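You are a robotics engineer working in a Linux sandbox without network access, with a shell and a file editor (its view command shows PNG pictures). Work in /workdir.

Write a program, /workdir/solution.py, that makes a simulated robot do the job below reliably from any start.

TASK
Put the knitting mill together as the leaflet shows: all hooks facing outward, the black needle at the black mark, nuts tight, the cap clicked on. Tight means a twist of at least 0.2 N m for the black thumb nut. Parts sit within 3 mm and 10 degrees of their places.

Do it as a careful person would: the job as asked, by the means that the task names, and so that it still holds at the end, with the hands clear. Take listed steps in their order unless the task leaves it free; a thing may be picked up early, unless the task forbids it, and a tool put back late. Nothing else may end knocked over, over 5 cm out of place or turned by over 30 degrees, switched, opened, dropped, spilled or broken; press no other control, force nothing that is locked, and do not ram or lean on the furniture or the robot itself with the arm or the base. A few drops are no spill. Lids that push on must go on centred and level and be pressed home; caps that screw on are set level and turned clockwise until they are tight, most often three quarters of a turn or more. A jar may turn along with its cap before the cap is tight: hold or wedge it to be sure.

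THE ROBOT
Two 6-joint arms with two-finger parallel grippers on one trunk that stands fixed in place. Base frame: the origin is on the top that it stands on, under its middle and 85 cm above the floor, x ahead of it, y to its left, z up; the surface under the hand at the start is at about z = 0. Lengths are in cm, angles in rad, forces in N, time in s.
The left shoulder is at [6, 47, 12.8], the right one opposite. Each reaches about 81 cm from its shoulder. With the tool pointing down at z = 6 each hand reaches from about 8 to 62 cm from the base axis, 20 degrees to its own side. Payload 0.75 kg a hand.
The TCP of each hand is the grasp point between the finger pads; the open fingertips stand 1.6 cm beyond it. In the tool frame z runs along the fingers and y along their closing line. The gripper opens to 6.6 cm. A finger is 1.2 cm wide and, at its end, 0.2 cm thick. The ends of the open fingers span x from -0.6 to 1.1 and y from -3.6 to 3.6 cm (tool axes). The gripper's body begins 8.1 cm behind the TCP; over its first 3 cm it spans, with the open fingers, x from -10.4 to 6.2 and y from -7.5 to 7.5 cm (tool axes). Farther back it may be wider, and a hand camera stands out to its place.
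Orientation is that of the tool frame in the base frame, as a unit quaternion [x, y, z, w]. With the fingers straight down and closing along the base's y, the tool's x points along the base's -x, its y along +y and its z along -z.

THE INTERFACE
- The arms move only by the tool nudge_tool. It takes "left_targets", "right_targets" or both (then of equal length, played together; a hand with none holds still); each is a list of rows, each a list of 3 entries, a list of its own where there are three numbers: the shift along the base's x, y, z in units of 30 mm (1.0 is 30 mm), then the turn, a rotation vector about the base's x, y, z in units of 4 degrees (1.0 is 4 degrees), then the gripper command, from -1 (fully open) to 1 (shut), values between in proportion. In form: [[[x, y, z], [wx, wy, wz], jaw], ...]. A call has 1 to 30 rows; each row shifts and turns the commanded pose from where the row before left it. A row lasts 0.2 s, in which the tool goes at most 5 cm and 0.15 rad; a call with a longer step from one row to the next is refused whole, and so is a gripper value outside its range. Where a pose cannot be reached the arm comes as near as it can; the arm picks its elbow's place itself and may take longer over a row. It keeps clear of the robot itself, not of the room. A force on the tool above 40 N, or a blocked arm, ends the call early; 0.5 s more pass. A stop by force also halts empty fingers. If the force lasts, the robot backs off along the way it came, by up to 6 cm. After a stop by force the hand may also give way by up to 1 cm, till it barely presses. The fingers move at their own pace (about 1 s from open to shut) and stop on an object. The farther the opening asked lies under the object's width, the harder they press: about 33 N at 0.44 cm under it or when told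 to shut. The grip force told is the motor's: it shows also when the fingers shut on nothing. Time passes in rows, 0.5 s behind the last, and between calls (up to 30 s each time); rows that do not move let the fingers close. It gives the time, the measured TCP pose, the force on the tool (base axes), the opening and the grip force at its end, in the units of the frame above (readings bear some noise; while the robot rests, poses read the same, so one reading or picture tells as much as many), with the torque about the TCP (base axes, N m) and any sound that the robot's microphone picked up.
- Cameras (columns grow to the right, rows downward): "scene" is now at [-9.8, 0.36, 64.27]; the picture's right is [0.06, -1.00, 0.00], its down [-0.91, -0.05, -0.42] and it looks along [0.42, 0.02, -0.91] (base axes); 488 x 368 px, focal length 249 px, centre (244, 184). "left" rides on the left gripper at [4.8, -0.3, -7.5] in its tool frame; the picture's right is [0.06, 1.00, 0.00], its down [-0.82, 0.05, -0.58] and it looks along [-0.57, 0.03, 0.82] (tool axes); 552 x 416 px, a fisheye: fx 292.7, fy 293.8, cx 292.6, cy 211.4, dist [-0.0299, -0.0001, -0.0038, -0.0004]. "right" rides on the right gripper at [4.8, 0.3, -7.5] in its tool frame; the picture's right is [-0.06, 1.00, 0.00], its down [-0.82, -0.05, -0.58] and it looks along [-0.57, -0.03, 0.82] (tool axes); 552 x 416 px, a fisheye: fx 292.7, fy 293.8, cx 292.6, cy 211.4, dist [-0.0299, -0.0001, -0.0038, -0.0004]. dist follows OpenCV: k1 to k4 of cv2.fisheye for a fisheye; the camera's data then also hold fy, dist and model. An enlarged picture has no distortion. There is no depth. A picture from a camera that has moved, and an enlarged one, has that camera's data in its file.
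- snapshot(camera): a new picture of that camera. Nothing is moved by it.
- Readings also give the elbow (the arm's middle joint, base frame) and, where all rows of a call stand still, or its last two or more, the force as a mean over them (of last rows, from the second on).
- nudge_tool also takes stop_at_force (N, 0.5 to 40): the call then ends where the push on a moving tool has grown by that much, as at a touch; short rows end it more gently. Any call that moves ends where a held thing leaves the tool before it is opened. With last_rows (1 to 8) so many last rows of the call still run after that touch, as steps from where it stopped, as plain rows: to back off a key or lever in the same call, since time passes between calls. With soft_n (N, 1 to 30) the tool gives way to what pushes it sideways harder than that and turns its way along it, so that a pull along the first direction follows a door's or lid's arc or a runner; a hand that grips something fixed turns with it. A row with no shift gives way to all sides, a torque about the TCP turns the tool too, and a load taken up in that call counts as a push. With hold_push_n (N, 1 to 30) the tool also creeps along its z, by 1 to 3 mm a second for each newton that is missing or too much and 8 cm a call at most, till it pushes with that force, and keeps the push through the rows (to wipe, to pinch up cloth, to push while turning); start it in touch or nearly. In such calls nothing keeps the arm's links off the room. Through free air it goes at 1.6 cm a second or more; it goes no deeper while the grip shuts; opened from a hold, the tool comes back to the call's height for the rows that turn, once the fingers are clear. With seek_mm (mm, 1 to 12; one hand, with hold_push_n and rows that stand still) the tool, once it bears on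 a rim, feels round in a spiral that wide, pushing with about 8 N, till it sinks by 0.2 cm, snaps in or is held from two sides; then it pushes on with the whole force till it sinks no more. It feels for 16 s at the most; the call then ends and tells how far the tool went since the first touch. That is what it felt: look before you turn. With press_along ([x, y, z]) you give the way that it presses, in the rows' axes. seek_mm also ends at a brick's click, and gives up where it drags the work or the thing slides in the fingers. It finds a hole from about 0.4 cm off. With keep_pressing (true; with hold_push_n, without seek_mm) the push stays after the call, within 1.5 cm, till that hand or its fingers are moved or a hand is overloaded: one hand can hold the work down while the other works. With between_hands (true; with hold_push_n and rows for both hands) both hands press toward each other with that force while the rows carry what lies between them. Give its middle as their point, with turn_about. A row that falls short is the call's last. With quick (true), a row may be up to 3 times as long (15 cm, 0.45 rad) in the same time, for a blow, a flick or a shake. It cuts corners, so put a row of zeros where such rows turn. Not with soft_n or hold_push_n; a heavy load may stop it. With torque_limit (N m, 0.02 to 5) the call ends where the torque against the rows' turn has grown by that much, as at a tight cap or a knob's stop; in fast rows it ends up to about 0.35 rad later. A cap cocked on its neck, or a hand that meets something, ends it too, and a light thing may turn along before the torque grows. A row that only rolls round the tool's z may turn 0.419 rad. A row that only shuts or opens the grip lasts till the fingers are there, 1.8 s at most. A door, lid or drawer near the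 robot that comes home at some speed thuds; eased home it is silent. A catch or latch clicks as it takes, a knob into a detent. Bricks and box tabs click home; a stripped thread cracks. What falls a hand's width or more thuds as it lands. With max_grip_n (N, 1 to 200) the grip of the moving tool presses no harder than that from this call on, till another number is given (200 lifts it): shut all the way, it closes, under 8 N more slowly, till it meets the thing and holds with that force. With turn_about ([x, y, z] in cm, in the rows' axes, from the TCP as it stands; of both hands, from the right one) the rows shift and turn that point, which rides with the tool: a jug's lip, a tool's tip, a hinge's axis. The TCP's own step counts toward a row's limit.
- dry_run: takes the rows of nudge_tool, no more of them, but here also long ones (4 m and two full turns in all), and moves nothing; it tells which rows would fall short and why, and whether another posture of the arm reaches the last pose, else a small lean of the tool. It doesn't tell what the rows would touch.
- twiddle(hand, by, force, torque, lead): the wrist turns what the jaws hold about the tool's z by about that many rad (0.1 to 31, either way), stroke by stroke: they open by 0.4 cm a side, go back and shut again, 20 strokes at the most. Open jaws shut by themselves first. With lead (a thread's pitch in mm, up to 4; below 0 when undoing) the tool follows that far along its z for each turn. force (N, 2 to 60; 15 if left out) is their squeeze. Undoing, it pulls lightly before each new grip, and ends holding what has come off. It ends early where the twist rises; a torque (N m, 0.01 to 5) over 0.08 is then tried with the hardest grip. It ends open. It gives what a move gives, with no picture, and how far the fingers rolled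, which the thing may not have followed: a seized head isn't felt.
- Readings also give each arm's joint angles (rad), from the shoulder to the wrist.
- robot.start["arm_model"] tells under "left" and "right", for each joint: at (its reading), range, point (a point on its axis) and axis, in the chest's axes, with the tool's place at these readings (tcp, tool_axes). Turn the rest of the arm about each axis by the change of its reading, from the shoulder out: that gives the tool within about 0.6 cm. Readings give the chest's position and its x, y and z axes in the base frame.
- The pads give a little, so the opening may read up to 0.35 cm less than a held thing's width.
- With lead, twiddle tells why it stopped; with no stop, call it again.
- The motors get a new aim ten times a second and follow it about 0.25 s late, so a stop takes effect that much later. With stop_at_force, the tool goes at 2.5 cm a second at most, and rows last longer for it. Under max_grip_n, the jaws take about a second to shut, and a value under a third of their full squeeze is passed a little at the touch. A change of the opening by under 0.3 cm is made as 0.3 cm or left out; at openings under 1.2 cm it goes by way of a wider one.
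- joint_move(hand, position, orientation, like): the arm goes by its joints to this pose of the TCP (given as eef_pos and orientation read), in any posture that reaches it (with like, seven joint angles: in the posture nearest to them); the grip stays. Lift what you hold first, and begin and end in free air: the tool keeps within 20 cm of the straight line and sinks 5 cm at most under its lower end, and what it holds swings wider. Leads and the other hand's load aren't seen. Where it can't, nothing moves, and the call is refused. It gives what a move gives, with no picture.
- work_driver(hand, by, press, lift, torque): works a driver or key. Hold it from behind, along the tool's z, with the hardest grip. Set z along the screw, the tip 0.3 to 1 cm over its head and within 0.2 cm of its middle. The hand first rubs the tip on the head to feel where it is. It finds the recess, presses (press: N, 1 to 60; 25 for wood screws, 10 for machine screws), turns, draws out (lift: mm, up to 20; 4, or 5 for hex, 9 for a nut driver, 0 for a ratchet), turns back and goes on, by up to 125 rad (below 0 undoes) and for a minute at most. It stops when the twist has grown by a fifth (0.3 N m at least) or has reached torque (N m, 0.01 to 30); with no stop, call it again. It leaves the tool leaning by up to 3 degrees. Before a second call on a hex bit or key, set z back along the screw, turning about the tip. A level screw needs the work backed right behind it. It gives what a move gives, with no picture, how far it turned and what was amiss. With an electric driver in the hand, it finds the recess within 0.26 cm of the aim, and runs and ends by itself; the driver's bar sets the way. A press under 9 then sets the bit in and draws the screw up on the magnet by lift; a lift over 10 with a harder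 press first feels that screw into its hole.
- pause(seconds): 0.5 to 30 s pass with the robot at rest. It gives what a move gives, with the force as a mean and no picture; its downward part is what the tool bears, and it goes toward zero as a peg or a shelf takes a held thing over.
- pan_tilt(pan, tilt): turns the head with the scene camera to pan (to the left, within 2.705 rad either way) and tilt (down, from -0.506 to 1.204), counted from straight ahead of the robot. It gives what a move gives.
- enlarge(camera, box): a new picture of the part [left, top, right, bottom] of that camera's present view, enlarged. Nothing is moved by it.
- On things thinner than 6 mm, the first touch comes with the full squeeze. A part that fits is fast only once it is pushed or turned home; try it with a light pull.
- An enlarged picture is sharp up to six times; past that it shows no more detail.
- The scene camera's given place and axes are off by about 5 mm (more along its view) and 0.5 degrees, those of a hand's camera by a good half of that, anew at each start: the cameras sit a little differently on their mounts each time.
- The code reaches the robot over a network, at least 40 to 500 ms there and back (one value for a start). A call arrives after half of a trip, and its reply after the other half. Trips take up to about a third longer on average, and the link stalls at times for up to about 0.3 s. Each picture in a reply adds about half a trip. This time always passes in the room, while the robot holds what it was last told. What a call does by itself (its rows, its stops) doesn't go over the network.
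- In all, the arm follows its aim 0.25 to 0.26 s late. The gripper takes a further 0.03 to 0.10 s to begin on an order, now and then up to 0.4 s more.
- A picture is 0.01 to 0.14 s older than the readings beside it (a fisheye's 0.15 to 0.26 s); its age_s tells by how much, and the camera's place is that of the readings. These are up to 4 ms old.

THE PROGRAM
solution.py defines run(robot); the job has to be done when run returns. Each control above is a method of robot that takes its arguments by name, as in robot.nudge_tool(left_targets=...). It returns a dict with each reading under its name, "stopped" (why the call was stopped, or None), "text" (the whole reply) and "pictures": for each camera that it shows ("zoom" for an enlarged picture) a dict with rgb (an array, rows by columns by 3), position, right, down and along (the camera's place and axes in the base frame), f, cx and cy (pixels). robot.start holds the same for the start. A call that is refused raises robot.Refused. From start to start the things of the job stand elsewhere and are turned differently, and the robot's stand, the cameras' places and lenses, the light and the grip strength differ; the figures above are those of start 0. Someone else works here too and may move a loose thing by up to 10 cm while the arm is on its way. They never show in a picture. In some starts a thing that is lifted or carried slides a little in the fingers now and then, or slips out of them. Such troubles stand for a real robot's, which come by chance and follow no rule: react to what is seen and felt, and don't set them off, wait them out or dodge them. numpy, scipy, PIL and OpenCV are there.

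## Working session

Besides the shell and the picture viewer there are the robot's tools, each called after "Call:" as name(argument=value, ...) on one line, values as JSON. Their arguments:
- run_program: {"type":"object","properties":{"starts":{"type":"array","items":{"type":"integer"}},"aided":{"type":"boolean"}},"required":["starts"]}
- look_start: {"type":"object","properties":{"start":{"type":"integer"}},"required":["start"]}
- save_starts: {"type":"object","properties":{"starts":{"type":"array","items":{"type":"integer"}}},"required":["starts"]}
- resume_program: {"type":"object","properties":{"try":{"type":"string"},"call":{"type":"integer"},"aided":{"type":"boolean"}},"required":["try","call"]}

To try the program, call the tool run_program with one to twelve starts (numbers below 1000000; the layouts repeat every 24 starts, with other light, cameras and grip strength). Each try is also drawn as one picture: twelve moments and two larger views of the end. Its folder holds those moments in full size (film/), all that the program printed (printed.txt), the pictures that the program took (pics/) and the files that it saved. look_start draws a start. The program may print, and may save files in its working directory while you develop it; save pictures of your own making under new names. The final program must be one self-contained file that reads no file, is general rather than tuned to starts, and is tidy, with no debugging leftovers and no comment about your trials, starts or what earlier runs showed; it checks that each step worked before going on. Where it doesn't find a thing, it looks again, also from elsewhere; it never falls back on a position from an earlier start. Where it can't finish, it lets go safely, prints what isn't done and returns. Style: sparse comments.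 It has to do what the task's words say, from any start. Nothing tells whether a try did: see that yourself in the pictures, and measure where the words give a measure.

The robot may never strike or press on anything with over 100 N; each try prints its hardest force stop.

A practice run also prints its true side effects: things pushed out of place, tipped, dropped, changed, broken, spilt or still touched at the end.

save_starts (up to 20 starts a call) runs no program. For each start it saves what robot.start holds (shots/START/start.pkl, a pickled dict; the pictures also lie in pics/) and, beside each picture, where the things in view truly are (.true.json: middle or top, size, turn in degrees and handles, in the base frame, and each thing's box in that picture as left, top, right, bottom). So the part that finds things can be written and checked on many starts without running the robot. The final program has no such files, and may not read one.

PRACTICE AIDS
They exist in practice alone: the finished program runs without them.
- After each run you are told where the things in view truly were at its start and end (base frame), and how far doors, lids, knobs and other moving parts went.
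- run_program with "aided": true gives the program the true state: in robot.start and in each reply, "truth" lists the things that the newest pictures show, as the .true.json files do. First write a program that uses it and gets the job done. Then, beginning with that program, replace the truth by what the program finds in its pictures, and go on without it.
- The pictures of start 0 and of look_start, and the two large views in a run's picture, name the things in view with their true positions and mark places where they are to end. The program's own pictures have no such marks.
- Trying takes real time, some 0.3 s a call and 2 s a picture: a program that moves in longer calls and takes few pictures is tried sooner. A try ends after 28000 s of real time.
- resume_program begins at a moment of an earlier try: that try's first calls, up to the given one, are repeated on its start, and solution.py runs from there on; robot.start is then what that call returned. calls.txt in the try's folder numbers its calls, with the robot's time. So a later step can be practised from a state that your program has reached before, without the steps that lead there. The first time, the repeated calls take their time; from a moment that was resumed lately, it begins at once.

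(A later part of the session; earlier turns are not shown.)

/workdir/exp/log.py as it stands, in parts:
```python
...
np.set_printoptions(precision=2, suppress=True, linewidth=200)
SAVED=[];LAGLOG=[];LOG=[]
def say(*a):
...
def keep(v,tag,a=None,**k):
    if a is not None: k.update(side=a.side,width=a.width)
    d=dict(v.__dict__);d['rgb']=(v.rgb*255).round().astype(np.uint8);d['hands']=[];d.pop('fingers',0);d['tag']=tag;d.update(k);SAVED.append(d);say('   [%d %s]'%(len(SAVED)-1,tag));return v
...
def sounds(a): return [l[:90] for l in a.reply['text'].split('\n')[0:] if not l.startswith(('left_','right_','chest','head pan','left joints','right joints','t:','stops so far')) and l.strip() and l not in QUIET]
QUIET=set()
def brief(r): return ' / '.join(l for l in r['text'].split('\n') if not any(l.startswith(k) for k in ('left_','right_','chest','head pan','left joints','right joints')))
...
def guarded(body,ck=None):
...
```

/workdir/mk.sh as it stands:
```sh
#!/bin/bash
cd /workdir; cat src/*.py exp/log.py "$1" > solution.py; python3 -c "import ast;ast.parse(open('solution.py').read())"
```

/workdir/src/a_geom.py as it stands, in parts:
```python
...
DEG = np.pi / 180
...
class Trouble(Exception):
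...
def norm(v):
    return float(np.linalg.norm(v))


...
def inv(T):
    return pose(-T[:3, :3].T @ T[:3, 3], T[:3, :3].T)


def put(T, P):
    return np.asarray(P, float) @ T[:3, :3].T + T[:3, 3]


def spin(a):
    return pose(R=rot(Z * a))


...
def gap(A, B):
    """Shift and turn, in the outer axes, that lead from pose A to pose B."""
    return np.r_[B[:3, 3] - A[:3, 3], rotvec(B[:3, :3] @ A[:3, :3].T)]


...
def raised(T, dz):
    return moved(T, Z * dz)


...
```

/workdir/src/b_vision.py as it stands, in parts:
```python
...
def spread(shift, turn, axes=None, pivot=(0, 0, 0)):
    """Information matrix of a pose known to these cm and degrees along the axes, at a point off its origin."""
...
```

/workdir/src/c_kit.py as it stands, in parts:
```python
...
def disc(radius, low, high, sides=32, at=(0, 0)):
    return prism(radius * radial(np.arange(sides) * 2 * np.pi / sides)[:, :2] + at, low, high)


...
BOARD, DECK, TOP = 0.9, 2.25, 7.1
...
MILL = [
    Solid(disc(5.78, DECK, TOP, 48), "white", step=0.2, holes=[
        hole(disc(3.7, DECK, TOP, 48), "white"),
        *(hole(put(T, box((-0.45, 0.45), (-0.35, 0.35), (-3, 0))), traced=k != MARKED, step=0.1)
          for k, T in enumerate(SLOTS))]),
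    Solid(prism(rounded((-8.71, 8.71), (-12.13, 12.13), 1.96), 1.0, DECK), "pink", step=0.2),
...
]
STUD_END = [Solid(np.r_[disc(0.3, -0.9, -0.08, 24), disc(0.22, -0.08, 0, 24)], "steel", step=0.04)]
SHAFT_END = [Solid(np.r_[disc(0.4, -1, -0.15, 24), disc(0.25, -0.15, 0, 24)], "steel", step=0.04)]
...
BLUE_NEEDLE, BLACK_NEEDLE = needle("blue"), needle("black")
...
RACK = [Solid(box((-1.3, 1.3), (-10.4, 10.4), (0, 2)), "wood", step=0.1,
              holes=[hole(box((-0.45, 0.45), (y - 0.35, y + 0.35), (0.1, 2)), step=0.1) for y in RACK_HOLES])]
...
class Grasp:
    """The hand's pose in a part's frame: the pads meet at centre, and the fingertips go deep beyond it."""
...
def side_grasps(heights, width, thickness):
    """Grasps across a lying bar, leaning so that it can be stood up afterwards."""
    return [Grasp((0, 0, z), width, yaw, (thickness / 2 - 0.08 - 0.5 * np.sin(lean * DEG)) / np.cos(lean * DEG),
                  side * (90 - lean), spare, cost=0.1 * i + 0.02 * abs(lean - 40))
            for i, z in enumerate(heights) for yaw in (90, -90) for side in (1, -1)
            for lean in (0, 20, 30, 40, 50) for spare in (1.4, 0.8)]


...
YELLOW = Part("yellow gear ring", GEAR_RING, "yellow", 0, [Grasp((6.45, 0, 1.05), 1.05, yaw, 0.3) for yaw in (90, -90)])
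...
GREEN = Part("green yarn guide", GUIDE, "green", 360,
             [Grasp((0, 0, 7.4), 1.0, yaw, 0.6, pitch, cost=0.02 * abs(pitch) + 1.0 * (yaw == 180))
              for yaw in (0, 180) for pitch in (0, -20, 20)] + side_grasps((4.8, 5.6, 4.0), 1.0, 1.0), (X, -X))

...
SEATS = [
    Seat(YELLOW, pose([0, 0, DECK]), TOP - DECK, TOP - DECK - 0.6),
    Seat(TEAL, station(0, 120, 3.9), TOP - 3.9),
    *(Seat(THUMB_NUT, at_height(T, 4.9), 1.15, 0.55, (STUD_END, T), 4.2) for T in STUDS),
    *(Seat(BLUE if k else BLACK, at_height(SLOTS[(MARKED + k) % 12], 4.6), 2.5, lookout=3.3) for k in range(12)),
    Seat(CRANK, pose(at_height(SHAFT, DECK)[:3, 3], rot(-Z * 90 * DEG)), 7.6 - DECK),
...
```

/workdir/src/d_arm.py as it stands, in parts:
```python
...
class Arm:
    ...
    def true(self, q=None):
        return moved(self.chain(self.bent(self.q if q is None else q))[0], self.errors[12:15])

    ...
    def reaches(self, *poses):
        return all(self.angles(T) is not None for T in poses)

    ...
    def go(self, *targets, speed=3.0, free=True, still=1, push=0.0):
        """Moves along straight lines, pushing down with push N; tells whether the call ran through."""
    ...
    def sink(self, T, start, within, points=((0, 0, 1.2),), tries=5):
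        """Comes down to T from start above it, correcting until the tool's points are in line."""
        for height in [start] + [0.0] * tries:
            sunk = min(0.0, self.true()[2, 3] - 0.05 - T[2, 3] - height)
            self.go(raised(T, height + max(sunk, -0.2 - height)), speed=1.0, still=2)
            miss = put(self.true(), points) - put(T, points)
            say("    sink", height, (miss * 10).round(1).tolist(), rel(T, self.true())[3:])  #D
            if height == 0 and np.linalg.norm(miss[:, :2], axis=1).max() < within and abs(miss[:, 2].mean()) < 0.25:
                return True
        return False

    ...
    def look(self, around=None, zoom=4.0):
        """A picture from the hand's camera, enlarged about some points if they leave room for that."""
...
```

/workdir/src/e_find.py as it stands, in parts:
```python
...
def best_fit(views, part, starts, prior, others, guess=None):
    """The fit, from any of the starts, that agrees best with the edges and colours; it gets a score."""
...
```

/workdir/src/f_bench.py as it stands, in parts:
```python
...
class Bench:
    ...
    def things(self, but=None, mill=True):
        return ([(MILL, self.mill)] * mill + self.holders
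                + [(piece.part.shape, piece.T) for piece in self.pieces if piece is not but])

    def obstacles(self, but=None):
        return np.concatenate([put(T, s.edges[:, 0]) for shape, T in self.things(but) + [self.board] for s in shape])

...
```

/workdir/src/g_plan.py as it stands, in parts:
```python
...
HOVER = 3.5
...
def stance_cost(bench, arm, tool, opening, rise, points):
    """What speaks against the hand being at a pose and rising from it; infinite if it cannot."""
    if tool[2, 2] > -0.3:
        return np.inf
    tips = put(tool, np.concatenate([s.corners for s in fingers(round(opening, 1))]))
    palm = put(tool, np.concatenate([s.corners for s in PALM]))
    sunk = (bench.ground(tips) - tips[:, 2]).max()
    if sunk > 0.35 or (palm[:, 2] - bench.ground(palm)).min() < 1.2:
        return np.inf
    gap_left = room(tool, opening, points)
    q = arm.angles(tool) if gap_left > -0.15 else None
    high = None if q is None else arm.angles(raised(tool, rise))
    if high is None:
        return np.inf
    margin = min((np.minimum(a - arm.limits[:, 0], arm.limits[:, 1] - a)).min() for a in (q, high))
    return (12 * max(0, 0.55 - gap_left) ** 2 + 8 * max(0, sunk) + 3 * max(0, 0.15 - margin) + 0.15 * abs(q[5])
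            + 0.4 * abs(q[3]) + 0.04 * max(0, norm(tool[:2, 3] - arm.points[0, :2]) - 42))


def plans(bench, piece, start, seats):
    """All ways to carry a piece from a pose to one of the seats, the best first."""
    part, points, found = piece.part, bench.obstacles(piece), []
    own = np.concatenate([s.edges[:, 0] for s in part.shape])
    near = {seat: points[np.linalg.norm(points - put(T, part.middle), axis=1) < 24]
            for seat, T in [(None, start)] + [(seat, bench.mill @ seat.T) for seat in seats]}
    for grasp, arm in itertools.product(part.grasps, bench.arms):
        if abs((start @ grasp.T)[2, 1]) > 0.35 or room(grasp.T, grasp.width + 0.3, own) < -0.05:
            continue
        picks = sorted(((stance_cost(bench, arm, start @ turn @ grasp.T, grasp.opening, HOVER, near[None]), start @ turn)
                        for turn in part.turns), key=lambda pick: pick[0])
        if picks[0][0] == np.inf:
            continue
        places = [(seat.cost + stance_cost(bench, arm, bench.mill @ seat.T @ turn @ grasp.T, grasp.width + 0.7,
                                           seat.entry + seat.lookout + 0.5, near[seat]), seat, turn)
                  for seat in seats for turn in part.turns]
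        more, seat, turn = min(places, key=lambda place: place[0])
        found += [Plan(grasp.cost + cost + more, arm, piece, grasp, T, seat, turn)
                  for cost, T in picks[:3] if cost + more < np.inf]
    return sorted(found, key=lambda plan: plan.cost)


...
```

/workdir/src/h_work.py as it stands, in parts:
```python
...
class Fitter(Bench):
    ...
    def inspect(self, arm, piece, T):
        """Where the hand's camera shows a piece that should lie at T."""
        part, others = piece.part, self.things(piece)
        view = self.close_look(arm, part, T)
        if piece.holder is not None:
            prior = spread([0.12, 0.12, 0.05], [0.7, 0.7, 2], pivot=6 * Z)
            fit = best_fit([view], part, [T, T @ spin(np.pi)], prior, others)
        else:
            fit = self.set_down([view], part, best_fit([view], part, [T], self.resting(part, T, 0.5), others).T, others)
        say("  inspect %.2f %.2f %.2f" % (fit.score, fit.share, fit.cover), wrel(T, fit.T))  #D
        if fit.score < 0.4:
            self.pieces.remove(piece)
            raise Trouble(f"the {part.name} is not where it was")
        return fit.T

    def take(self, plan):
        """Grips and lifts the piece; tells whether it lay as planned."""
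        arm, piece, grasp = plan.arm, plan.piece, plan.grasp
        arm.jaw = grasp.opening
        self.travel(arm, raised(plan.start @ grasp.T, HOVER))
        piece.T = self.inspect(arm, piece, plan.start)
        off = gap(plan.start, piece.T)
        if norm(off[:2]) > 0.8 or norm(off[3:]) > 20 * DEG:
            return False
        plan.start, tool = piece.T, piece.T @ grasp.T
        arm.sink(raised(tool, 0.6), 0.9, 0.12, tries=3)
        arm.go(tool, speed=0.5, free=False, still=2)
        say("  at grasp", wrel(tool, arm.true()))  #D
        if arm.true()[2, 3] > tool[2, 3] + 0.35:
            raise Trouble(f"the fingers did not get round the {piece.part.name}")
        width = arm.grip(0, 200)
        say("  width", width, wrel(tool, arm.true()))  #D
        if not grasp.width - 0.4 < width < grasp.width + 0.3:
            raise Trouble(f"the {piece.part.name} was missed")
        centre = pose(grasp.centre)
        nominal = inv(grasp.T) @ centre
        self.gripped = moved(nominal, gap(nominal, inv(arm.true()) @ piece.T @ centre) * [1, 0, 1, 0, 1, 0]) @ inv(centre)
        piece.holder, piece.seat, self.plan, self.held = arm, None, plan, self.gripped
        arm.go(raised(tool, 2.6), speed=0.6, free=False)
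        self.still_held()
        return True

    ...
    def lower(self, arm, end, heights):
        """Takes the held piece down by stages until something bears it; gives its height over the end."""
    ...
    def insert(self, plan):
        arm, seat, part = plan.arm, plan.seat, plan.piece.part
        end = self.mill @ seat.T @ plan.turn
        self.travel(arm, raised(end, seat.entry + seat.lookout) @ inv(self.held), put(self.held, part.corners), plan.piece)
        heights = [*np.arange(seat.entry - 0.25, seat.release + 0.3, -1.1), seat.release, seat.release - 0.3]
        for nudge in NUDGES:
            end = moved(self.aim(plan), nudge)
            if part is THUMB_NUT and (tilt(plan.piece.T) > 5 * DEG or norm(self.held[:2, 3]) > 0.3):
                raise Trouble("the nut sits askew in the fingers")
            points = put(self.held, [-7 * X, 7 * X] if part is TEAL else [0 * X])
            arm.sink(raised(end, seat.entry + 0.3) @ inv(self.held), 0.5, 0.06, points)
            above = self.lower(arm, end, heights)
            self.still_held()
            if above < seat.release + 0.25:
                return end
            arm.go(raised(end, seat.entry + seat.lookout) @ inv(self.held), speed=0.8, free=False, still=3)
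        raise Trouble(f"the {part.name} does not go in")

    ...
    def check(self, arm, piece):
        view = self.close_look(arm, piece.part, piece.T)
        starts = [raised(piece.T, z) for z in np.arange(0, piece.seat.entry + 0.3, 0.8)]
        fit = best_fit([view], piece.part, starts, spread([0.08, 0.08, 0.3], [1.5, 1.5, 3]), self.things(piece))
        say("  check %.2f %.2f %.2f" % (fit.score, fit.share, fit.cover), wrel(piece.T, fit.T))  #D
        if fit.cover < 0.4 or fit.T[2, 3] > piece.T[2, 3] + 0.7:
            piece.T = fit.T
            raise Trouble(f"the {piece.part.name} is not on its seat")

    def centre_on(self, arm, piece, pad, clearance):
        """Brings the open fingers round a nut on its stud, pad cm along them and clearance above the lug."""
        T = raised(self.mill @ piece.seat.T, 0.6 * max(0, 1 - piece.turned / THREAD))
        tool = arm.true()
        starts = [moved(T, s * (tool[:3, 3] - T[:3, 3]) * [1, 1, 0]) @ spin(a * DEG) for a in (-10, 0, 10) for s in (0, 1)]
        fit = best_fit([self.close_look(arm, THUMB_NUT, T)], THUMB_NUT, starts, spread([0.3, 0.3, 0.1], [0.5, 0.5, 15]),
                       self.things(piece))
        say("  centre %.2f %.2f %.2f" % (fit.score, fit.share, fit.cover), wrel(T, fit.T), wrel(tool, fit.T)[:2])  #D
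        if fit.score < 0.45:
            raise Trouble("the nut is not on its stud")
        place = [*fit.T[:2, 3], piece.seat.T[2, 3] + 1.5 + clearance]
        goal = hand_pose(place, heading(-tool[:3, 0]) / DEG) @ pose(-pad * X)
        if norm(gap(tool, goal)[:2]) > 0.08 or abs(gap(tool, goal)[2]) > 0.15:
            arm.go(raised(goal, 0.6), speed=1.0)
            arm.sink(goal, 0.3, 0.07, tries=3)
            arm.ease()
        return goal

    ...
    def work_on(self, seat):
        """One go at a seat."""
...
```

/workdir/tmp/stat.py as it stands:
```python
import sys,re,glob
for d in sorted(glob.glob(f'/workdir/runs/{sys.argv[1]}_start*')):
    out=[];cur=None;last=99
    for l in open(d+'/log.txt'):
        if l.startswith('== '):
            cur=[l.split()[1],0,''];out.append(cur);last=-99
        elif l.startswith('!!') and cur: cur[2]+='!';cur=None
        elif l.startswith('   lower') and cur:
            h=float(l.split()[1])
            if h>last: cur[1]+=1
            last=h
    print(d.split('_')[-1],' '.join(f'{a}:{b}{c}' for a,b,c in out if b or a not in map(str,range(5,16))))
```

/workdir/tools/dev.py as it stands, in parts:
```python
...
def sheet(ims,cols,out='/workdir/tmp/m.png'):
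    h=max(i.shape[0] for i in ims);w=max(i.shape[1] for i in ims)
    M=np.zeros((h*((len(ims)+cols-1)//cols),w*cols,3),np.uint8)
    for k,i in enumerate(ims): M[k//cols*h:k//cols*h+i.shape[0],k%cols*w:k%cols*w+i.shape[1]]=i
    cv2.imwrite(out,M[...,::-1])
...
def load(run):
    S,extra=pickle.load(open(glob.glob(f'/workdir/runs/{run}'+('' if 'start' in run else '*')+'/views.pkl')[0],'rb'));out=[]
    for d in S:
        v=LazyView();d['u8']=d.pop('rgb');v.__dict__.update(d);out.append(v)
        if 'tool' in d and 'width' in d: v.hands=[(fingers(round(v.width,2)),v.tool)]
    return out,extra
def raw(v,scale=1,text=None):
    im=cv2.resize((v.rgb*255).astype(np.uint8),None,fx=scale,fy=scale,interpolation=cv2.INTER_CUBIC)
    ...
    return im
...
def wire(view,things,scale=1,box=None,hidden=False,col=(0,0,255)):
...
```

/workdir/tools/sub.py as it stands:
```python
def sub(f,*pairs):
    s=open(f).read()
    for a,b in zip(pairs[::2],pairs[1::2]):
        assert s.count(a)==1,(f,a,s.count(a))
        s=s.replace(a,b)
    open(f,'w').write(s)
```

View /workdir/tmp/m.png

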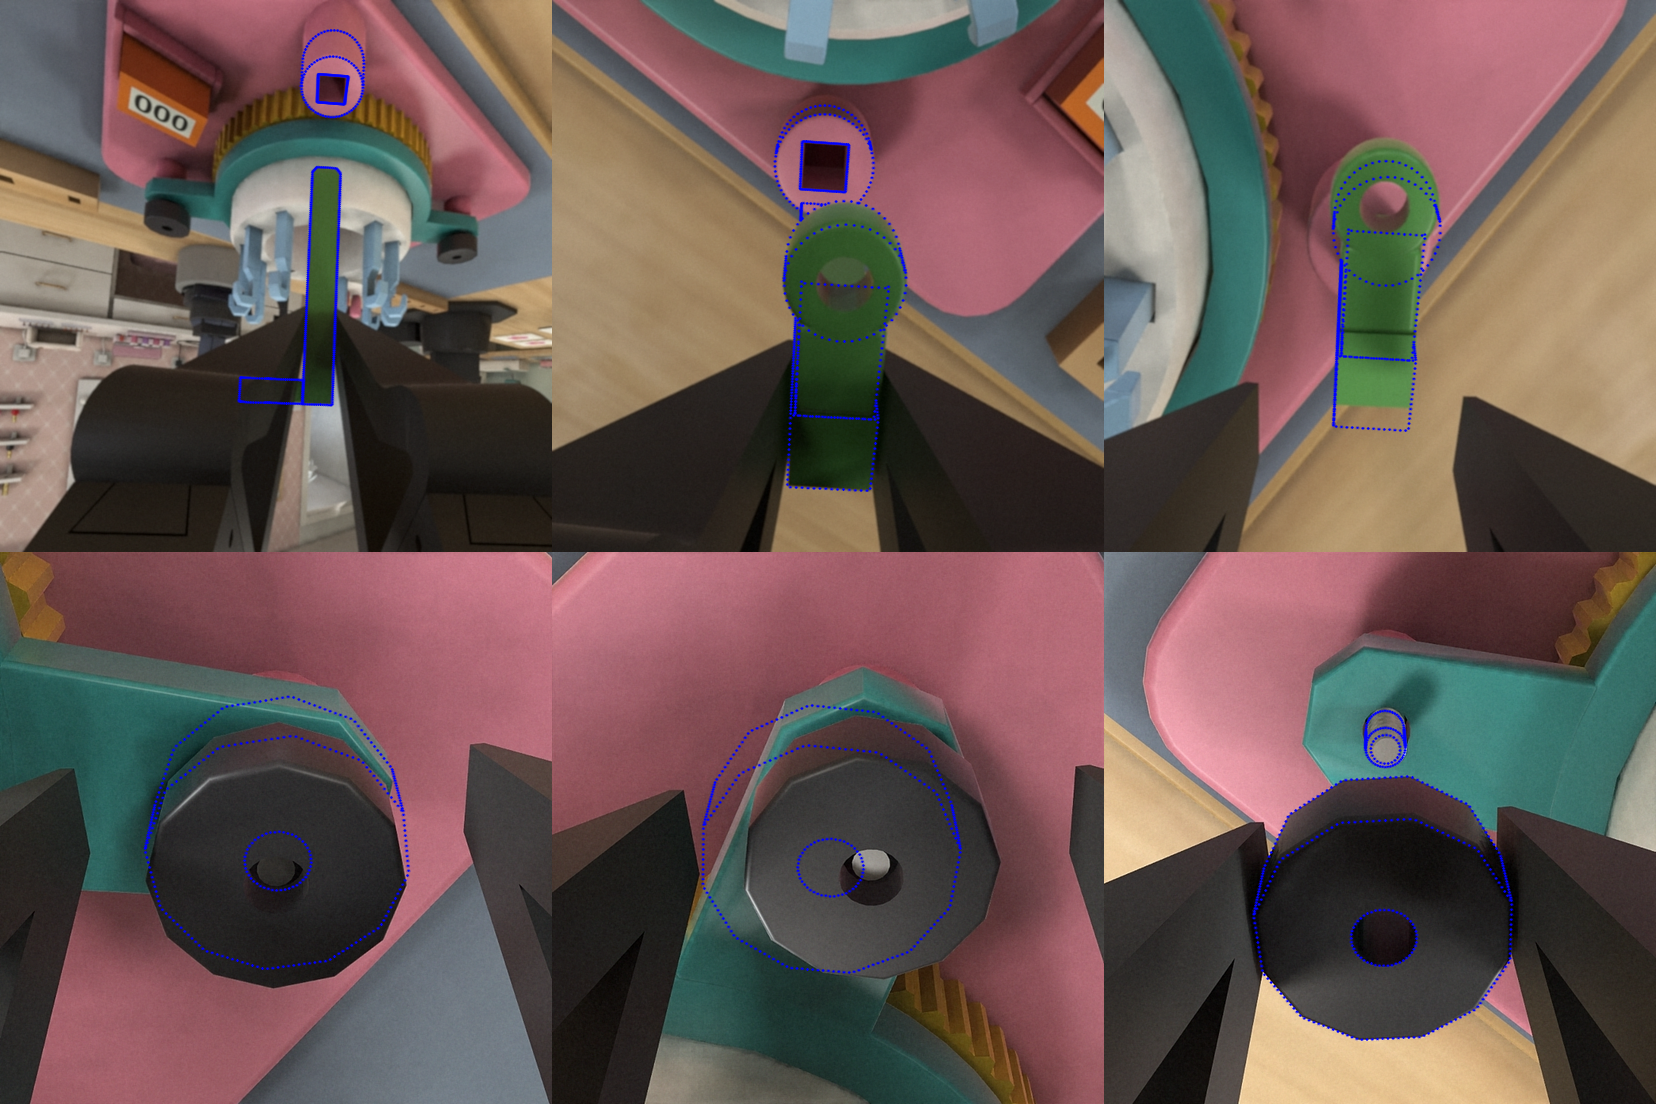

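```bash
cd /workdir; python3 tmp/stat.py 022; sed -n '532,600p;635,638p' runs/022_start10/log.txt | cut -c1-200; ls runs/022_start10/*.pkl | tr '\n' ' '
```

```text
start0 0:1 1:1 2:1!
start10 0:1 1:1 2:1 3:1 4:1 5:1 6:2 7:1 8:1 9:1 10:1 11:2 12:2 13:2 14:1 15:1 16:1 17:1 18:1 19:0! 19:0! 19:0! 19:0!
start12 0:1! 0:0! 0:0! 0:0 0:0! 0:0!
start2 0:1 1:2 2:1 3:1 4:2 5:1 6:1 7:1 8:1 9:1 10:1 11:3 12:3 13:2 14:1 15:1 16:1 17:1 18:1 19:1 19:6! 19:6! 19:6! 19:6! 19:6!
== 17 red cap right cost 0.31 t 1006.9 call 613  yaw/lean [(-180, 0), (69, 0)]
   [111 red cap]
  inspect 0.73 0.45 0.83 [-0.8  0.1  0.8  0.   0.2  0. ]
    sink 0.9 [[1.0, -0.4, 10.0]] [-0.1 -0.   0.1]
    sink 0.0 [[0.3, 0.2, -1.0]] [-0.2 -0.   0.1]
  at grasp [ 0.1 -0.4 -0.4  0.1 -0.   0.1]
  width 1.61 [-0.2 -0.9 -1.5 -0.   0.   0.3]
   [112 wide]
   [113 red cap]
   mill 0.66 n 175 [-1.4 -0.3  0.5  0.2  0.7  0.1]
  in hand 0.59 0.25 [ 0.  -0.2 -0.2 -0.1 -0.2 -0.6] slid 0.60 [ 0.  -0.2 -0.2 -0.1 -0.4  0.4] width 1.61
   landmark 1.80 [ 0.  -0.2  0. ]
   [114 landmark]
    sink 0.5 [[0.3, 0.4, 5.2]] [0.4 0.1 0.4]
    sink 0.0 [[0.3, -0.2, -0.0]] [ 0.3 -0.1  0. ]
   lower 0.65 [-0.1  0.5  6.4  0.3  0.1 -0. ] [0.2, 2.4, 5.6] []
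   lower 0.30 [ 0.1  0.8  3.5  0.2  0.1 -0. ] [1.7, 1.5, 4.8] []
   lower 0.00 [ 0.1  0.6  0.7  0.3  0.1 -0. ] [2.1, 6.3, 12.5] []
   press 4 [ 0.   0.6  0.7  0.3  0.1 -0.1] [1.2, 1.2, 12.8]
   press 8 [ 0.   0.5  0.6  0.2 -0.1 -0.1] [-0.6, -0.3, 15.4]
   press 12 [-0.1  0.5  0.6  0.2 -0.1  0.3] [-1.4, -5.6, 15.6]
   press 16 [0.1 0.5 0.6 0.3 0.1 0.2] [-2.3, -7.9, 16.9]
   press 20 [0.2 0.8 0.4 0.3 0.1 0.1] [-1.2, -7.8, 20.3]
   HEARD snap
   press 24 [-0.   0.3 -0.8  0.1  0.1 -0.1] [1.0, -0.6, 24.2]
   [115 red cap]
  check 0.71 0.45 0.79 [ 0.1 -0.   0.5 -0.3 -0.6  0.4]
# ck seat 18 call 639
   [116 scene]
   [117 scene]
   [118 scene]
   [119 scene]
   [120 scene]
   [121 scene]
   [122 scene]
   [123 scene]
   [124 scene]
   [125 scene]
   [126 scene]
   [127 scene]
   [128 scene]
   [129 scene]
  spot orange row counter 0.91 [ 1.73 19.67  1.55]
== 18 orange row counter left cost 0.41 t 1051.4 call 655  yaw/lean [(-61, 1), (-91, 0)]
   [130 orange row counter]
  inspect 0.89 0.62 0.95 [ 0.2 -1.4  0.1 -2.5 -0.6  0. ]
    sink 0.9 [[0.8, 0.5, 9.4]] [ 0.1  0.  -0.3]
    sink 0.0 [[0.7, 0.3, -0.1]] [ 0.2 -0.1 -0.1]
  at grasp [ 1.2 -0.   0.2  0.1 -0.3 -0.2]
  width 1.9 [ 1.2  0.1 -0.6  0.3 -0.3 -0.2]
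   [131 wide]
   [132 orange row counter]
   mill 0.67 n 180 [ 0.4  0.1  0.5 -0.2 -0.5  0.1]
  in hand 0.73 0.39 [-0.2 -0.4 -0.7  0.3 -2.1  0.4] slid 0.74 [-0.1 -0.5 -0.7 -0.1 -2.3  0.4] width 1.9
   landmark 1.93 [0.6 0.  0. ]
   [133 landmark]
    sink 0.5 [[-0.9, 1.3, 5.5]] [0.3 0.1 0.2]
    sink 0.0 [[-0.0, -0.2, 1.0]] [ 0.1 -0.1 -0. ]
   lower 0.40 [-0.4 -0.   4.2 -0.1  0.   0.1] [2.6, -1.0, 5.8] []
   lower 0.00 [ 0.2  0.4  1.2 -0.  -0.2 -0.1] [2.3, -2.5, 12.2] []
   lower -0.30 [ 0.2  0.3  0.8 -0.2 -0.3 -0.1] [1.7, -2.1, 18.2] []
   [134 orange row counter]
  check 0.74 0.57 0.95 [ 0.  -1.5  0.  -4.7  1.7 -1. ]
# ck seat 19 call 674
== 19 green yarn guide right cost 6.10 t 1084.8 call 674 staged yaw/lean [(-99, 24), (124, 70)]
   [135 green yarn guide]
  inspect 0.91 0.63 0.98 [  0.2   0.5  -3.3  -5.6 -24.7  -0.1]
# ck seat 19 call 678
!! no grip is found for the green yarn guide t 1128.1 call 678 [[], []]
== 19 green yarn guide right cost 6.72 t 1168.7 call 689 staged yaw/lean [(-99, 22), (124, 70)]
   [143 green yarn guide]
  inspect 0.83 0.51 0.95 [  0.1  -0.6   1.5  -4.7 -18.1  -0.3]
!! the right hand cannot reach [35.3 -7.7  3.7] t 1211.3 call 692 [[], []]
runs/022_start10/ck181.pkl runs/022_start10/ck267.pkl runs/022_start10/ck290.pkl runs/022_start10/ck316.pkl runs/022_start10/ck344.pkl runs/022_start10/ck366.pkl runs/022_start10/ck390.pkl runs/022_start10/ck414.pkl runs/022_start10/ck441.pkl runs/022_start10/ck476.pkl runs/022_start10/ck508.pkl runs/022_start10/ck52.pkl runs/022_start10/ck538.pkl runs/022_start10/ck559.pkl runs/022_start10/ck584.pkl runs/022_start10/ck612.pkl runs/022_start10/ck639.pkl runs/022_start10/ck674.pkl runs/022_start10/ck678.pkl runs/022_start10/ck689.pkl runs/022_start10/ck692.pkl runs/022_start10/ck70.pkl runs/022_start10/ck703.pkl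 runs/022_start10/ck706.pkl runs/022_start10/ck717.pkl runs/022_start10/ck720.pkl runs/022_start10/ck91.pkl runs/022_start10/lag.pkl runs/022_start10/views.pkl 
```

```bash
cd /workdir; sed -n '401,480p' runs/022_start2/log.txt | cut -c1-200; grep -h "check" runs/022_start{0,2,10}/log.txt | cut -c1-80
```

```text
== 11 blue needle left cost 0.85 t 769.2 call 467  yaw/lean [(0, 0), (-151, 0)]
   [83 blue needle]
  inspect 0.72 0.66 0.63 [ 0.4  0.8  0.2 -0.  -0.   0.1]
    sink 0.9 [[-0.4, 1.0, 8.9]] [-0.1 -0.1  0.1]
    sink 0.0 [[-0.2, 0.3, -0.6]] [ 0.  -0.1 -0. ]
  at grasp [ 0.2  0.6 -0.2 -0.  -0.   0.2]
  width 0.51 [ 0.4  0.5 -0.4 -0.1 -0.   0.1]
   [84 wide]
   [85 blue needle]
   mill 0.64 n 511 [ 0.3 -0.   0.1  0.  -0.3 -0. ]
  in hand 0.53 0.44 [ 2.1  0.2 -0.8  1.1 -1.9  0.8] slid 0.56 [ 3.5  0.4 -1.9  1.3 -3.7  0.7] width 0.51
    sink 0.5 [[-0.7, -0.2, 2.7]] [0.5 0.2 0. ]
    sink 0.0 [[-0.7, -0.6, -1.9]] [ 0.1 -0.1  0.1]
    sink 0.0 [[0.3, 0.6, -3.2]] [-0.  -0.  -0.1]
    sink 0.0 [[-0.9, 0.3, -1.4]] [0.1 0.2 0.1]
    sink 0.0 [[-0.1, 0.3, -4.0]] [ 0.1 -0.1  0.1]
    sink 0.0 [[0.7, 0.4, -1.4]] [0.1 0.1 0.1]
   lower 2.25 [ 0.1 -0.4 24.2 -0.1 -0.  -0.1] [8.9, -14.9, 2.5] []
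   lower 1.15 [ 0.8 -2.  23.5 -1.1 -0.5 -0. ] [4.4, -7.5, 19.4] []
   [86 wide]
   [87 blue needle]
   mill 0.62 n 512 [-0.2 -0.1  0.1  0.1 -0.1  0. ]
  in hand 0.60 0.60 [ 0.6  0.7  0.6  1.4  0.1 -0.5] slid 0.60 [ 0.7  0.7  0.8  1.4  0.2 -0.4] width 0.51
    sink 0.5 [[-0.4, -0.0, 4.2]] [-0.1 -0.1 -0. ]
    sink 0.0 [[-0.4, -0.0, -0.1]] [-0.1 -0.1  0. ]
   lower 2.25 [-0.2 -0.6 24.9 -0.3 -0.1 -0. ] [4.6, -6.7, 14.1] []
   lower 1.15 [ 0.9 -2.  24.9 -1.  -0.5 -0. ] [3.4, -5.6, 21.0] []
   [88 wide]
   [89 blue needle]
   mill 0.65 n 531 [ 0.3  0.  -0.1  0.  -0.2  0. ]
  in hand 0.56 0.52 [ 0.9  0.8  0.4  1.5 -0.2 -0.8] slid 0.58 [ 0.9  0.8  0.6  1.5 -0.1 -0.6] width 0.51
    sink 0.5 [[0.1, 0.3, 5.1]] [ 0.2 -0.1 -0. ]
    sink 0.0 [[0.5, -0.7, 1.5]] [-0.2  0.1 -0.1]
    sink 0.0 [[-0.2, -0.4, -0.6]] [-0.1  0.1 -0. ]
   lower 2.25 [ 0.1  0.  22.9 -0.1 -0.1  0.1] [0.5, -0.8, 5.6] []
   lower 1.15 [ 0.5  0.2 11.3 -0.  -0.1  0.1] [2.7, -3.1, 4.8] []
   lower 0.00 [ 0.5  0.4  0.9 -0.  -0.1 -0.1] [2.0, -1.1, 4.4] []
   lower -0.30 [ 0.4  0.2 -1.  -0.  -0.1 -0. ] [1.9, -2.5, 9.3] []
   [90 blue needle]
  check 0.38 0.41 0.59 [-0.1  0.2  1.7 -0.6 -0.4  0.3]
# ck seat 12 call 509
== 12 blue needle left cost 0.56 t 837.8 call 510  yaw/lean [(0, 0), (-121, 0)]
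   [91 blue needle]
  inspect 0.67 0.54 0.65 [0.1 0.8 0.1 0.  0.2 0.5]
    sink 0.9 [[-0.6, 0.7, 9.9]] [ 0.1  0.1 -0.3]
    sink 0.0 [[0.8, 0.5, 0.4]] [-0.1 -0.2 -0.1]
  at grasp [-1.  -0.1 -0.  -0.1  0.1 -0.5]
  width 0.53 [-1.  -0.  -0.2 -0.1  0.1 -0.5]
   [92 wide]
   [93 blue needle]
   mill 0.69 n 577 [-0.1 -0.2  0.  -0.1  0.  -0. ]
  in hand 0.51 0.54 [ 0.3 -0.1  0.7  0.5  0.   0. ] slid 0.52 [ 0.4 -0.1  1.   0.5  0.1  0.2] width 0.53
    sink 0.5 [[0.6, 0.9, -2.4]] [ 0.5  0.1 -0.2]
    sink 0.0 [[0.6, 0.3, -4.1]] [-0.1  0.2 -0.2]
    sink 0.0 [[0.1, 0.4, -1.7]] [-0.   0.3 -0.1]
   lower 2.25 [-0.6 -1.7 24.9 -0.4 -0.   0. ] [2.1, -8.0, 13.7] []
   lower 1.15 [ 0.6 -3.  24.9 -1.4 -0.5  0. ] [1.9, -4.8, 22.0] []
   [94 wide]
   [95 blue needle]
   mill 0.70 n 566 [-0.2 -0.3  0.1 -0.1 -0.  -0. ]
  in hand 0.46 0.46 [ 1.5  0.8  0.6  1.5 -1.1  0.5] slid 0.47 [ 1.4  0.8  2.2  1.5 -0.2  0.7] width 0.54
    sink 0.5 [[-0.8, -0.4, 3.7]] [0.4 0.  0.3]
    sink 0.0 [[0.1, -0.0, -0.8]] [ 0.1  0.  -0.1]
   lower 2.25 [ 0.3  0.  24.6 -0.4 -0.4 -0.2] [7.1, -13.8, 3.4] []
   lower 1.15 [ 1.5 -1.5 24.3 -1.4 -0.7  0.1] [1.0, -2.2, 19.2] []
   [96 wide]
   [97 blue needle]
   mill 0.70 n 586 [-0.1 -0.2  0.  -0.1 -0.  -0. ]
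  in hand 0.45 0.48 [ 0.5  0.5 -0.5  1.6 -0.9  2.9] slid 0.44 [ 1.7  0.9  2.4  2.2 -3.9  0.8] width 0.54
    sink 0.5 [[-0.7, -0.2, 5.5]] [-0.3 -0.1  0.2]
    sink 0.0 [[0.1, 0.5, 0.0]] [-0.1 -0.1  0. ]
   lower 2.25 [-0.5 -0.5 22.8 -0.2 -0.1  0.3] [1.3, -1.6, 5.7] []
   lower 1.15 [ 0.1 -0.1 10.9 -0.2 -0.1  0.3] [0.6, -1.3, 4.7] []
   lower 0.00 [ 0.5 -0.1  0.1  0.1  0.1  0.1] [-0.6, 0.5, 2.8] []
   lower -0.30 [ 0.1 -0.6 -2.6  0.1 -0.1 -0.1] [2.9, -5.1, 8.8] []
   [98 blue needle]
  check 0.40 0.49 0.57 [-0.6  0.3  0.7 -0.  -0.1 -1.6]
# ck seat 13 call 547
== 13 blue needle left cost 0.40 t 896.2 call 548  yaw/lean [(0, 0), (-91, 0)]
   [99 blue needle]
  check 0.71 0.41 0.84 [-1.3  0.3  4.7  2.4  0.9 -0. ]
  check 0.79 0.42 0.94 [-0.   1.3 -0.  -0.  -0.2  0.1]
  check 0.72 0.39 0.90 [ 0.   0.1  1.5 -0.4 -0.5  0.1]
  check 0.67 0.26 0.90 [-0.1  0.2 -0.3  0.1 -0.3 -0.2]
  check 0.42 0.59 0.88 [-0.1  1.  -0.9  1.  -0.1  0.6]
  check 0.52 0.59 0.63 [-0.  -0.2 -1.   0.  -0.4 -0. ]
  check 0.57 0.60 0.58 [ 0.3 -0.2 -1.3  0.1 -0.2 -0.5]
  check 0.56 0.59 0.61 [ 0.1  0.  -1.  -0.1  0.1 -0.4]
  check 0.62 0.67 0.82 [ 0.2  0.1 -1.8 -0.2  0.1 -0.3]
  check 0.46 0.57 0.57 [-0.1  0.1 -2.4 -0.6 -0.1  0. ]
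  check 0.52 0.61 0.65 [ 0.1  0.1 -2.  -0.3 -0.   0. ]
  check 0.38 0.41 0.59 [-0.1  0.2  1.7 -0.6 -0.4  0.3]
  check 0.40 0.49 0.57 [-0.6  0.3  0.7 -0.  -0.1 -1.6]
  check 0.50 0.63 0.79 [-0.  -0.1  0.1 -0.7 -0.2  0.4]
  check 0.56 0.64 0.93 [-0.5 -0.2 -0.1  0.2 -0.3  0.2]
  check 0.50 0.60 0.77 [-0.4 -0.  -1.6  0.1  0.2 -0. ]
  check 0.57 0.44 0.58 [ 0.3  1.3  0.9  0.3  0.1 -1.1]
  check 0.74 0.47 0.82 [ 0.   0.2  0.7 -0.2 -0.2  0.2]
  check 0.78 0.63 0.95 [-0.6 -1.4  1.1 -6.4  0.6 -0.1]
  check 0.69 0.35 0.88 [-0.5  0.1  1.5  0.2  1.  -1. ]
  check 0.74 0.34 0.93 [-0.4  1.3 -1.2  0.2 -0.3  0.1]
  check 0.41 0.53 0.94 [-0.2 -0.6 -1.9 -0.2 -0.1 -1.7]
  check 0.46 0.55 0.66 [ 0.1 -0.6  0.6  0.4 -1.3 -0.6]
  check 0.44 0.54 0.51 [-0.1 -0.2  0.6  0.9 -0.7 -0.4]
  check 0.42 0.54 0.54 [ 0.3 -0.1  1.9  0.7  0.  -0.9]
  check 0.42 0.48 0.88 [-0.2  0.3 -2.9 -0.5  0.2 -1.8]
  check 0.54 0.73 0.78 [-0.1  0.6 -3.3 -0.6 -0.7  0.3]
  check 0.52 0.66 0.68 [ 0.2  0.4 -2.3 -0.2 -0.   0.3]
  check 0.34 0.38 0.52 [ 0.9 -1.   1.3 -1.1 -0.   0.2]
  check 0.33 0.38 0.54 [ 1.1 -0.3  1.3 -1.  -0.3  0.3]
  check 0.31 0.36 0.59 [ 1.3  0.3  1.2 -0.7 -0.6  0.3]
  check 0.49 0.61 0.80 [ 0.2  0.  -1.7  0.4 -0.1 -0.2]
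  check 0.47 0.61 0.82 [-0.4 -0.5 -2.5  0.1  0.1  0.6]
  check 0.63 0.45 0.70 [-0.3 -0.5  0.7 -0.3  0.6 -1.2]
  check 0.71 0.45 0.79 [ 0.1 -0.   0.5 -0.3 -0.6  0.4]
  check 0.74 0.57 0.95 [ 0.  -1.5  0.  -4.7  1.7 -1. ]
```

```bash
cd /workdir; cat > tmp/v.py <<'E'
exec(open('/workdir/tools/dev.py').read())
ims=[]
V,e=load('022_start2')
for i in (85,87,89,93,95,97):
    v=V[i];ims.append(wire(v,[(BLUE_NEEDLE,v.T0),(MILL[:1],v.mill)],1.5,(126,0,426,552)))
for i in (85,87,89,93,95,97):
    v=V[i];ims.append(raw(v,1.5)[:,189:639])
sheet([i[60:700,70:390] for i in ims],6)
E
python3 tmp/v.py
```

```text
(no output)
```

View /workdir/tmp/m.png

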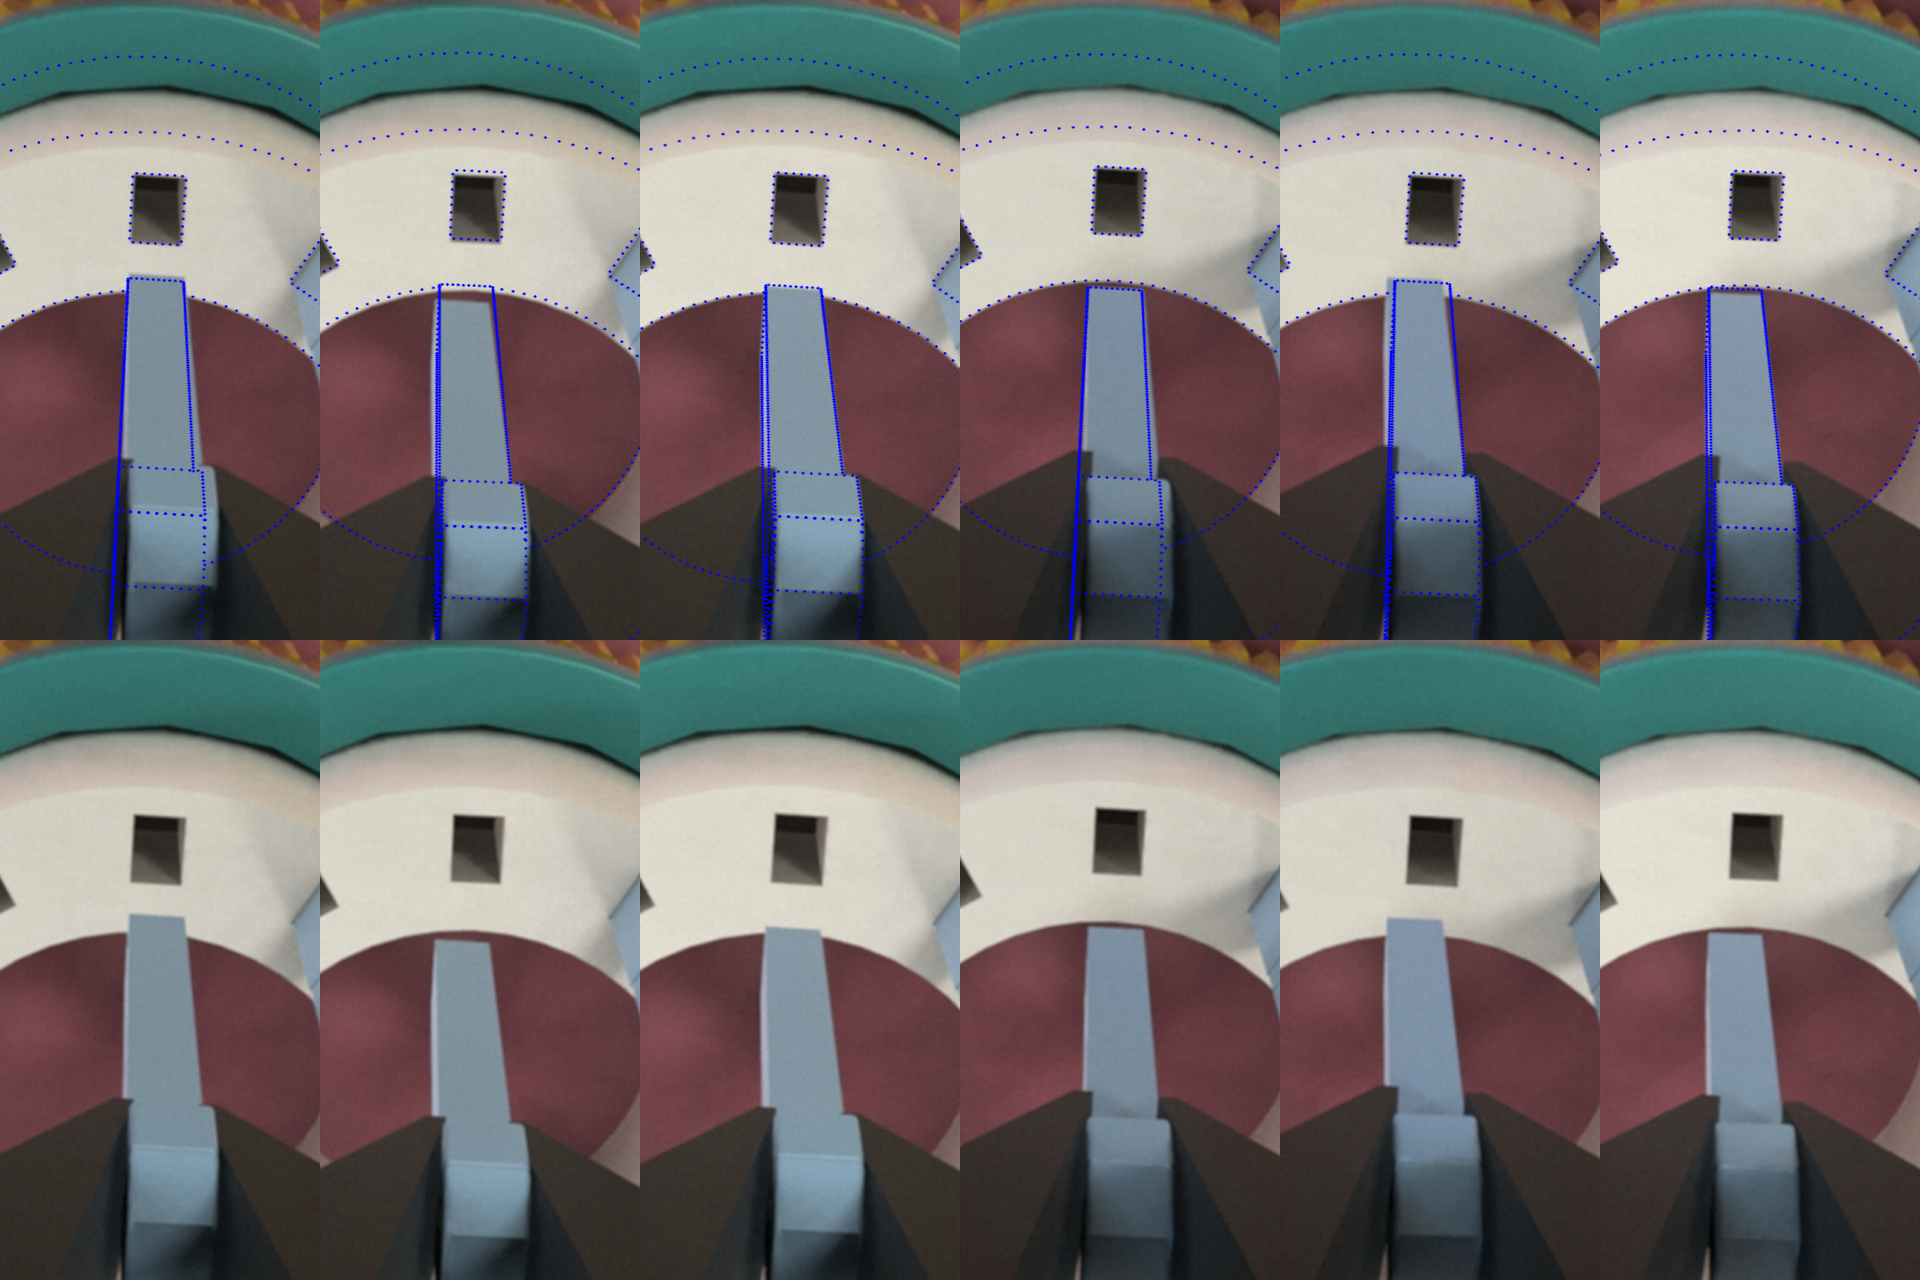

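```bash
cd /workdir; python3 - <<'E'
exec(open('tools/sub.py').read())
sub('src/c_kit.py','''STUD_END = ''','''DRUM_TOP = np.concatenate([disc(radius, TOP, TOP, 48)[:48] for radius in (3.7, 4.2, 4.7, 5.2)])
STUD_END = ''',
'''             [Grasp((0, 0, 7.4), 1.0, yaw, 0.6, pitch, cost=0.02 * abs(pitch) + 1.0 * (yaw == 180))
              for yaw in (0, 180) for pitch in (0, -20, 20)] + side_grasps((4.8, 5.6, 4.0), 1.0, 1.0), (X, -X))''',
'''             [Grasp((0, 0, 7.4), 1.0, yaw, 0.6, pitch, cost=0.02 * abs(pitch) + 0.5 * (yaw == 180))
              for yaw, pitch in ((0, 0), (0, 15), (0, -12), (180, 15), (180, 30))]
             + side_grasps((4.8, 5.6, 4.0), 1.0, 1.0), (X, -X))''')
sub('src/f_bench.py','''        return np.concatenate([put(T, s.edges[:, 0]) for shape, T in self.things(but) + [self.board] for s in shape])''',
'''        edges = [put(T, s.edges[:, 0]) for shape, T in self.things(but) + [self.board] for s in shape]
        return np.concatenate(edges + [put(self.mill, DRUM_TOP)])''')
sub('src/g_plan.py','[2, 1]) > 0.35 or','[2, 1]) > 0.72 or',
'''            + 0.4 * abs(q[3]) + ''','''            + 4 * max(0, tool[2, 2] + 0.62) + 0.4 * abs(q[3]) + ''')
sub('src/d_arm.py','''            self.go(raised(T, height + max(sunk, -0.2 - height)), speed=1.0, still=2)
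''','''            if not self.go(raised(T, height + max(sunk, -0.2 - height)), speed=1.0, still=2):
                raise Trouble(f"the {self.side} hand met something on its way down")
''')
sub('src/h_work.py','''        if piece.holder is not None:
            prior = spread([0.12, 0.12, 0.05], [0.7, 0.7, 2], pivot=6 * Z)
            fit = best_fit([view], part, [T, T @ spin(np.pi)], prior, others)
''','''        if piece.holder is RACK:
            prior = spread([0.12, 0.12, 0.05], [0.7, 0.7, 2], pivot=6 * Z)
            fit = best_fit([view], part, [T, T @ spin(np.pi)], prior, others)
        elif piece.holder is MILL:
            fit = best_fit([view], part, [T], spread([0.08, 0.08, 0.05], [2.5, 2.5, 2], pivot=Z), others)
''','''        off = gap(plan.start, piece.T)
        if norm(off[:2]) > 0.8 or norm(off[3:]) > 20 * DEG:
            return False
        plan.start, tool = piece.T, piece.T @ grasp.T
''','''        off, tool = gap(plan.start, piece.T), piece.T @ grasp.T
        if (norm(off[:2]) > 0.8 or norm(off[3:5]) > 8 * DEG or abs(off[5]) > 20 * DEG
                or not arm.reaches(tool, raised(tool, HOVER))):
            return False
        plan.start = piece.T
''','''        if fit.cover < 0.4 or fit.T[2, 3] > piece.T[2, 3] + 0.7:
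''','''        proud = fit.T[2, 3] > piece.T[2, 3] + 0.7 and piece.part is not YELLOW  # the clamp ring takes that one down
        if fit.cover < 0.3 or proud:
''','''        if fit.score < 0.45:
            raise Trouble("the nut is not''','''        if fit.share < 0.2:
            raise Trouble("the nut is not''',
'''            above = self.lower(arm, end, heights)
''','''            MOUTH and keep(arm.look(put(end, disc(1, seat.entry, seat.entry, 8)), 5), "mouth", arm, T0=arm.true() @ self.held, mill=end @ inv(seat.T @ plan.turn))  #D
            above = self.lower(arm, end, heights)
            MOUTH and above > 1 and keep(arm.look(put(end, disc(1, seat.entry, seat.entry, 8)), 5), "stuck", arm, T0=arm.true() @ self.held, mill=end @ inv(seat.T @ plan.turn))  #D
''')
sub('exp/log.py','QUIET=set()','QUIET=set();MOUTH=False')
sub('tools/dev.py','LAGLOG=[]','LAGLOG=[];MOUTH=False')
E
grep "# ck" runs/022_start2/log.txt | tr '\n' ';'
cat > exp/e23.py <<'E'
MOUTH=True
def body(B,robot):
    for k in range(11,16): B.work_on(SEATS[k])
run=guarded(body,'/workdir/runs/022_start2/ck466.pkl')
E
sed -n 460,468p runs/022_start2/calls.txt | cut -c1-200; head -3 runs/022_start2/calls.txt | cut -c1-200
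```

```text
# ck seat 0 call 53;# ck seat 1 call 71;# ck seat 2 call 108;# ck seat 3 call 200;# ck seat 4 call 290;# ck seat 5 call 318;# ck seat 6 call 343;# ck seat 7 call 367;# ck seat 8 call 392;# ck seat 9 call 418;# ck seat 10 call 442;# ck seat 11 call 466;# ck seat 12 call 509;# ck seat 13 call 547;# ck seat 14 call 576;# ck seat 15 call 600;# ck seat 16 call 621;# ck seat 17 call 649;# ck seat 18 call 676;# ck seat 19 call 697;# ck seat 19 call 718;# ck seat 19 call 768;# ck seat 19 call 786;# ck seat 19 call 841;# ck seat 19 call 859;# ck seat 19 call 914;# ck seat 19 call 932;# ck seat 19 call 983;# ck seat 19 call 1001;# ck seat 19 call 1061;460 761.8 s nudge_tool
461 763.4 s nudge_tool
462 764.6 s nudge_tool
463 765.5 s nudge_tool
464 767.4 s nudge_tool
465 769.2 s nudge_tool
466 769.3 s enlarge
467 769.8 s dry_run
468 776.5 s nudge_tool
1 2.4 s nudge_tool
2 5.0 s nudge_tool
3 9.3 s nudge_tool
```

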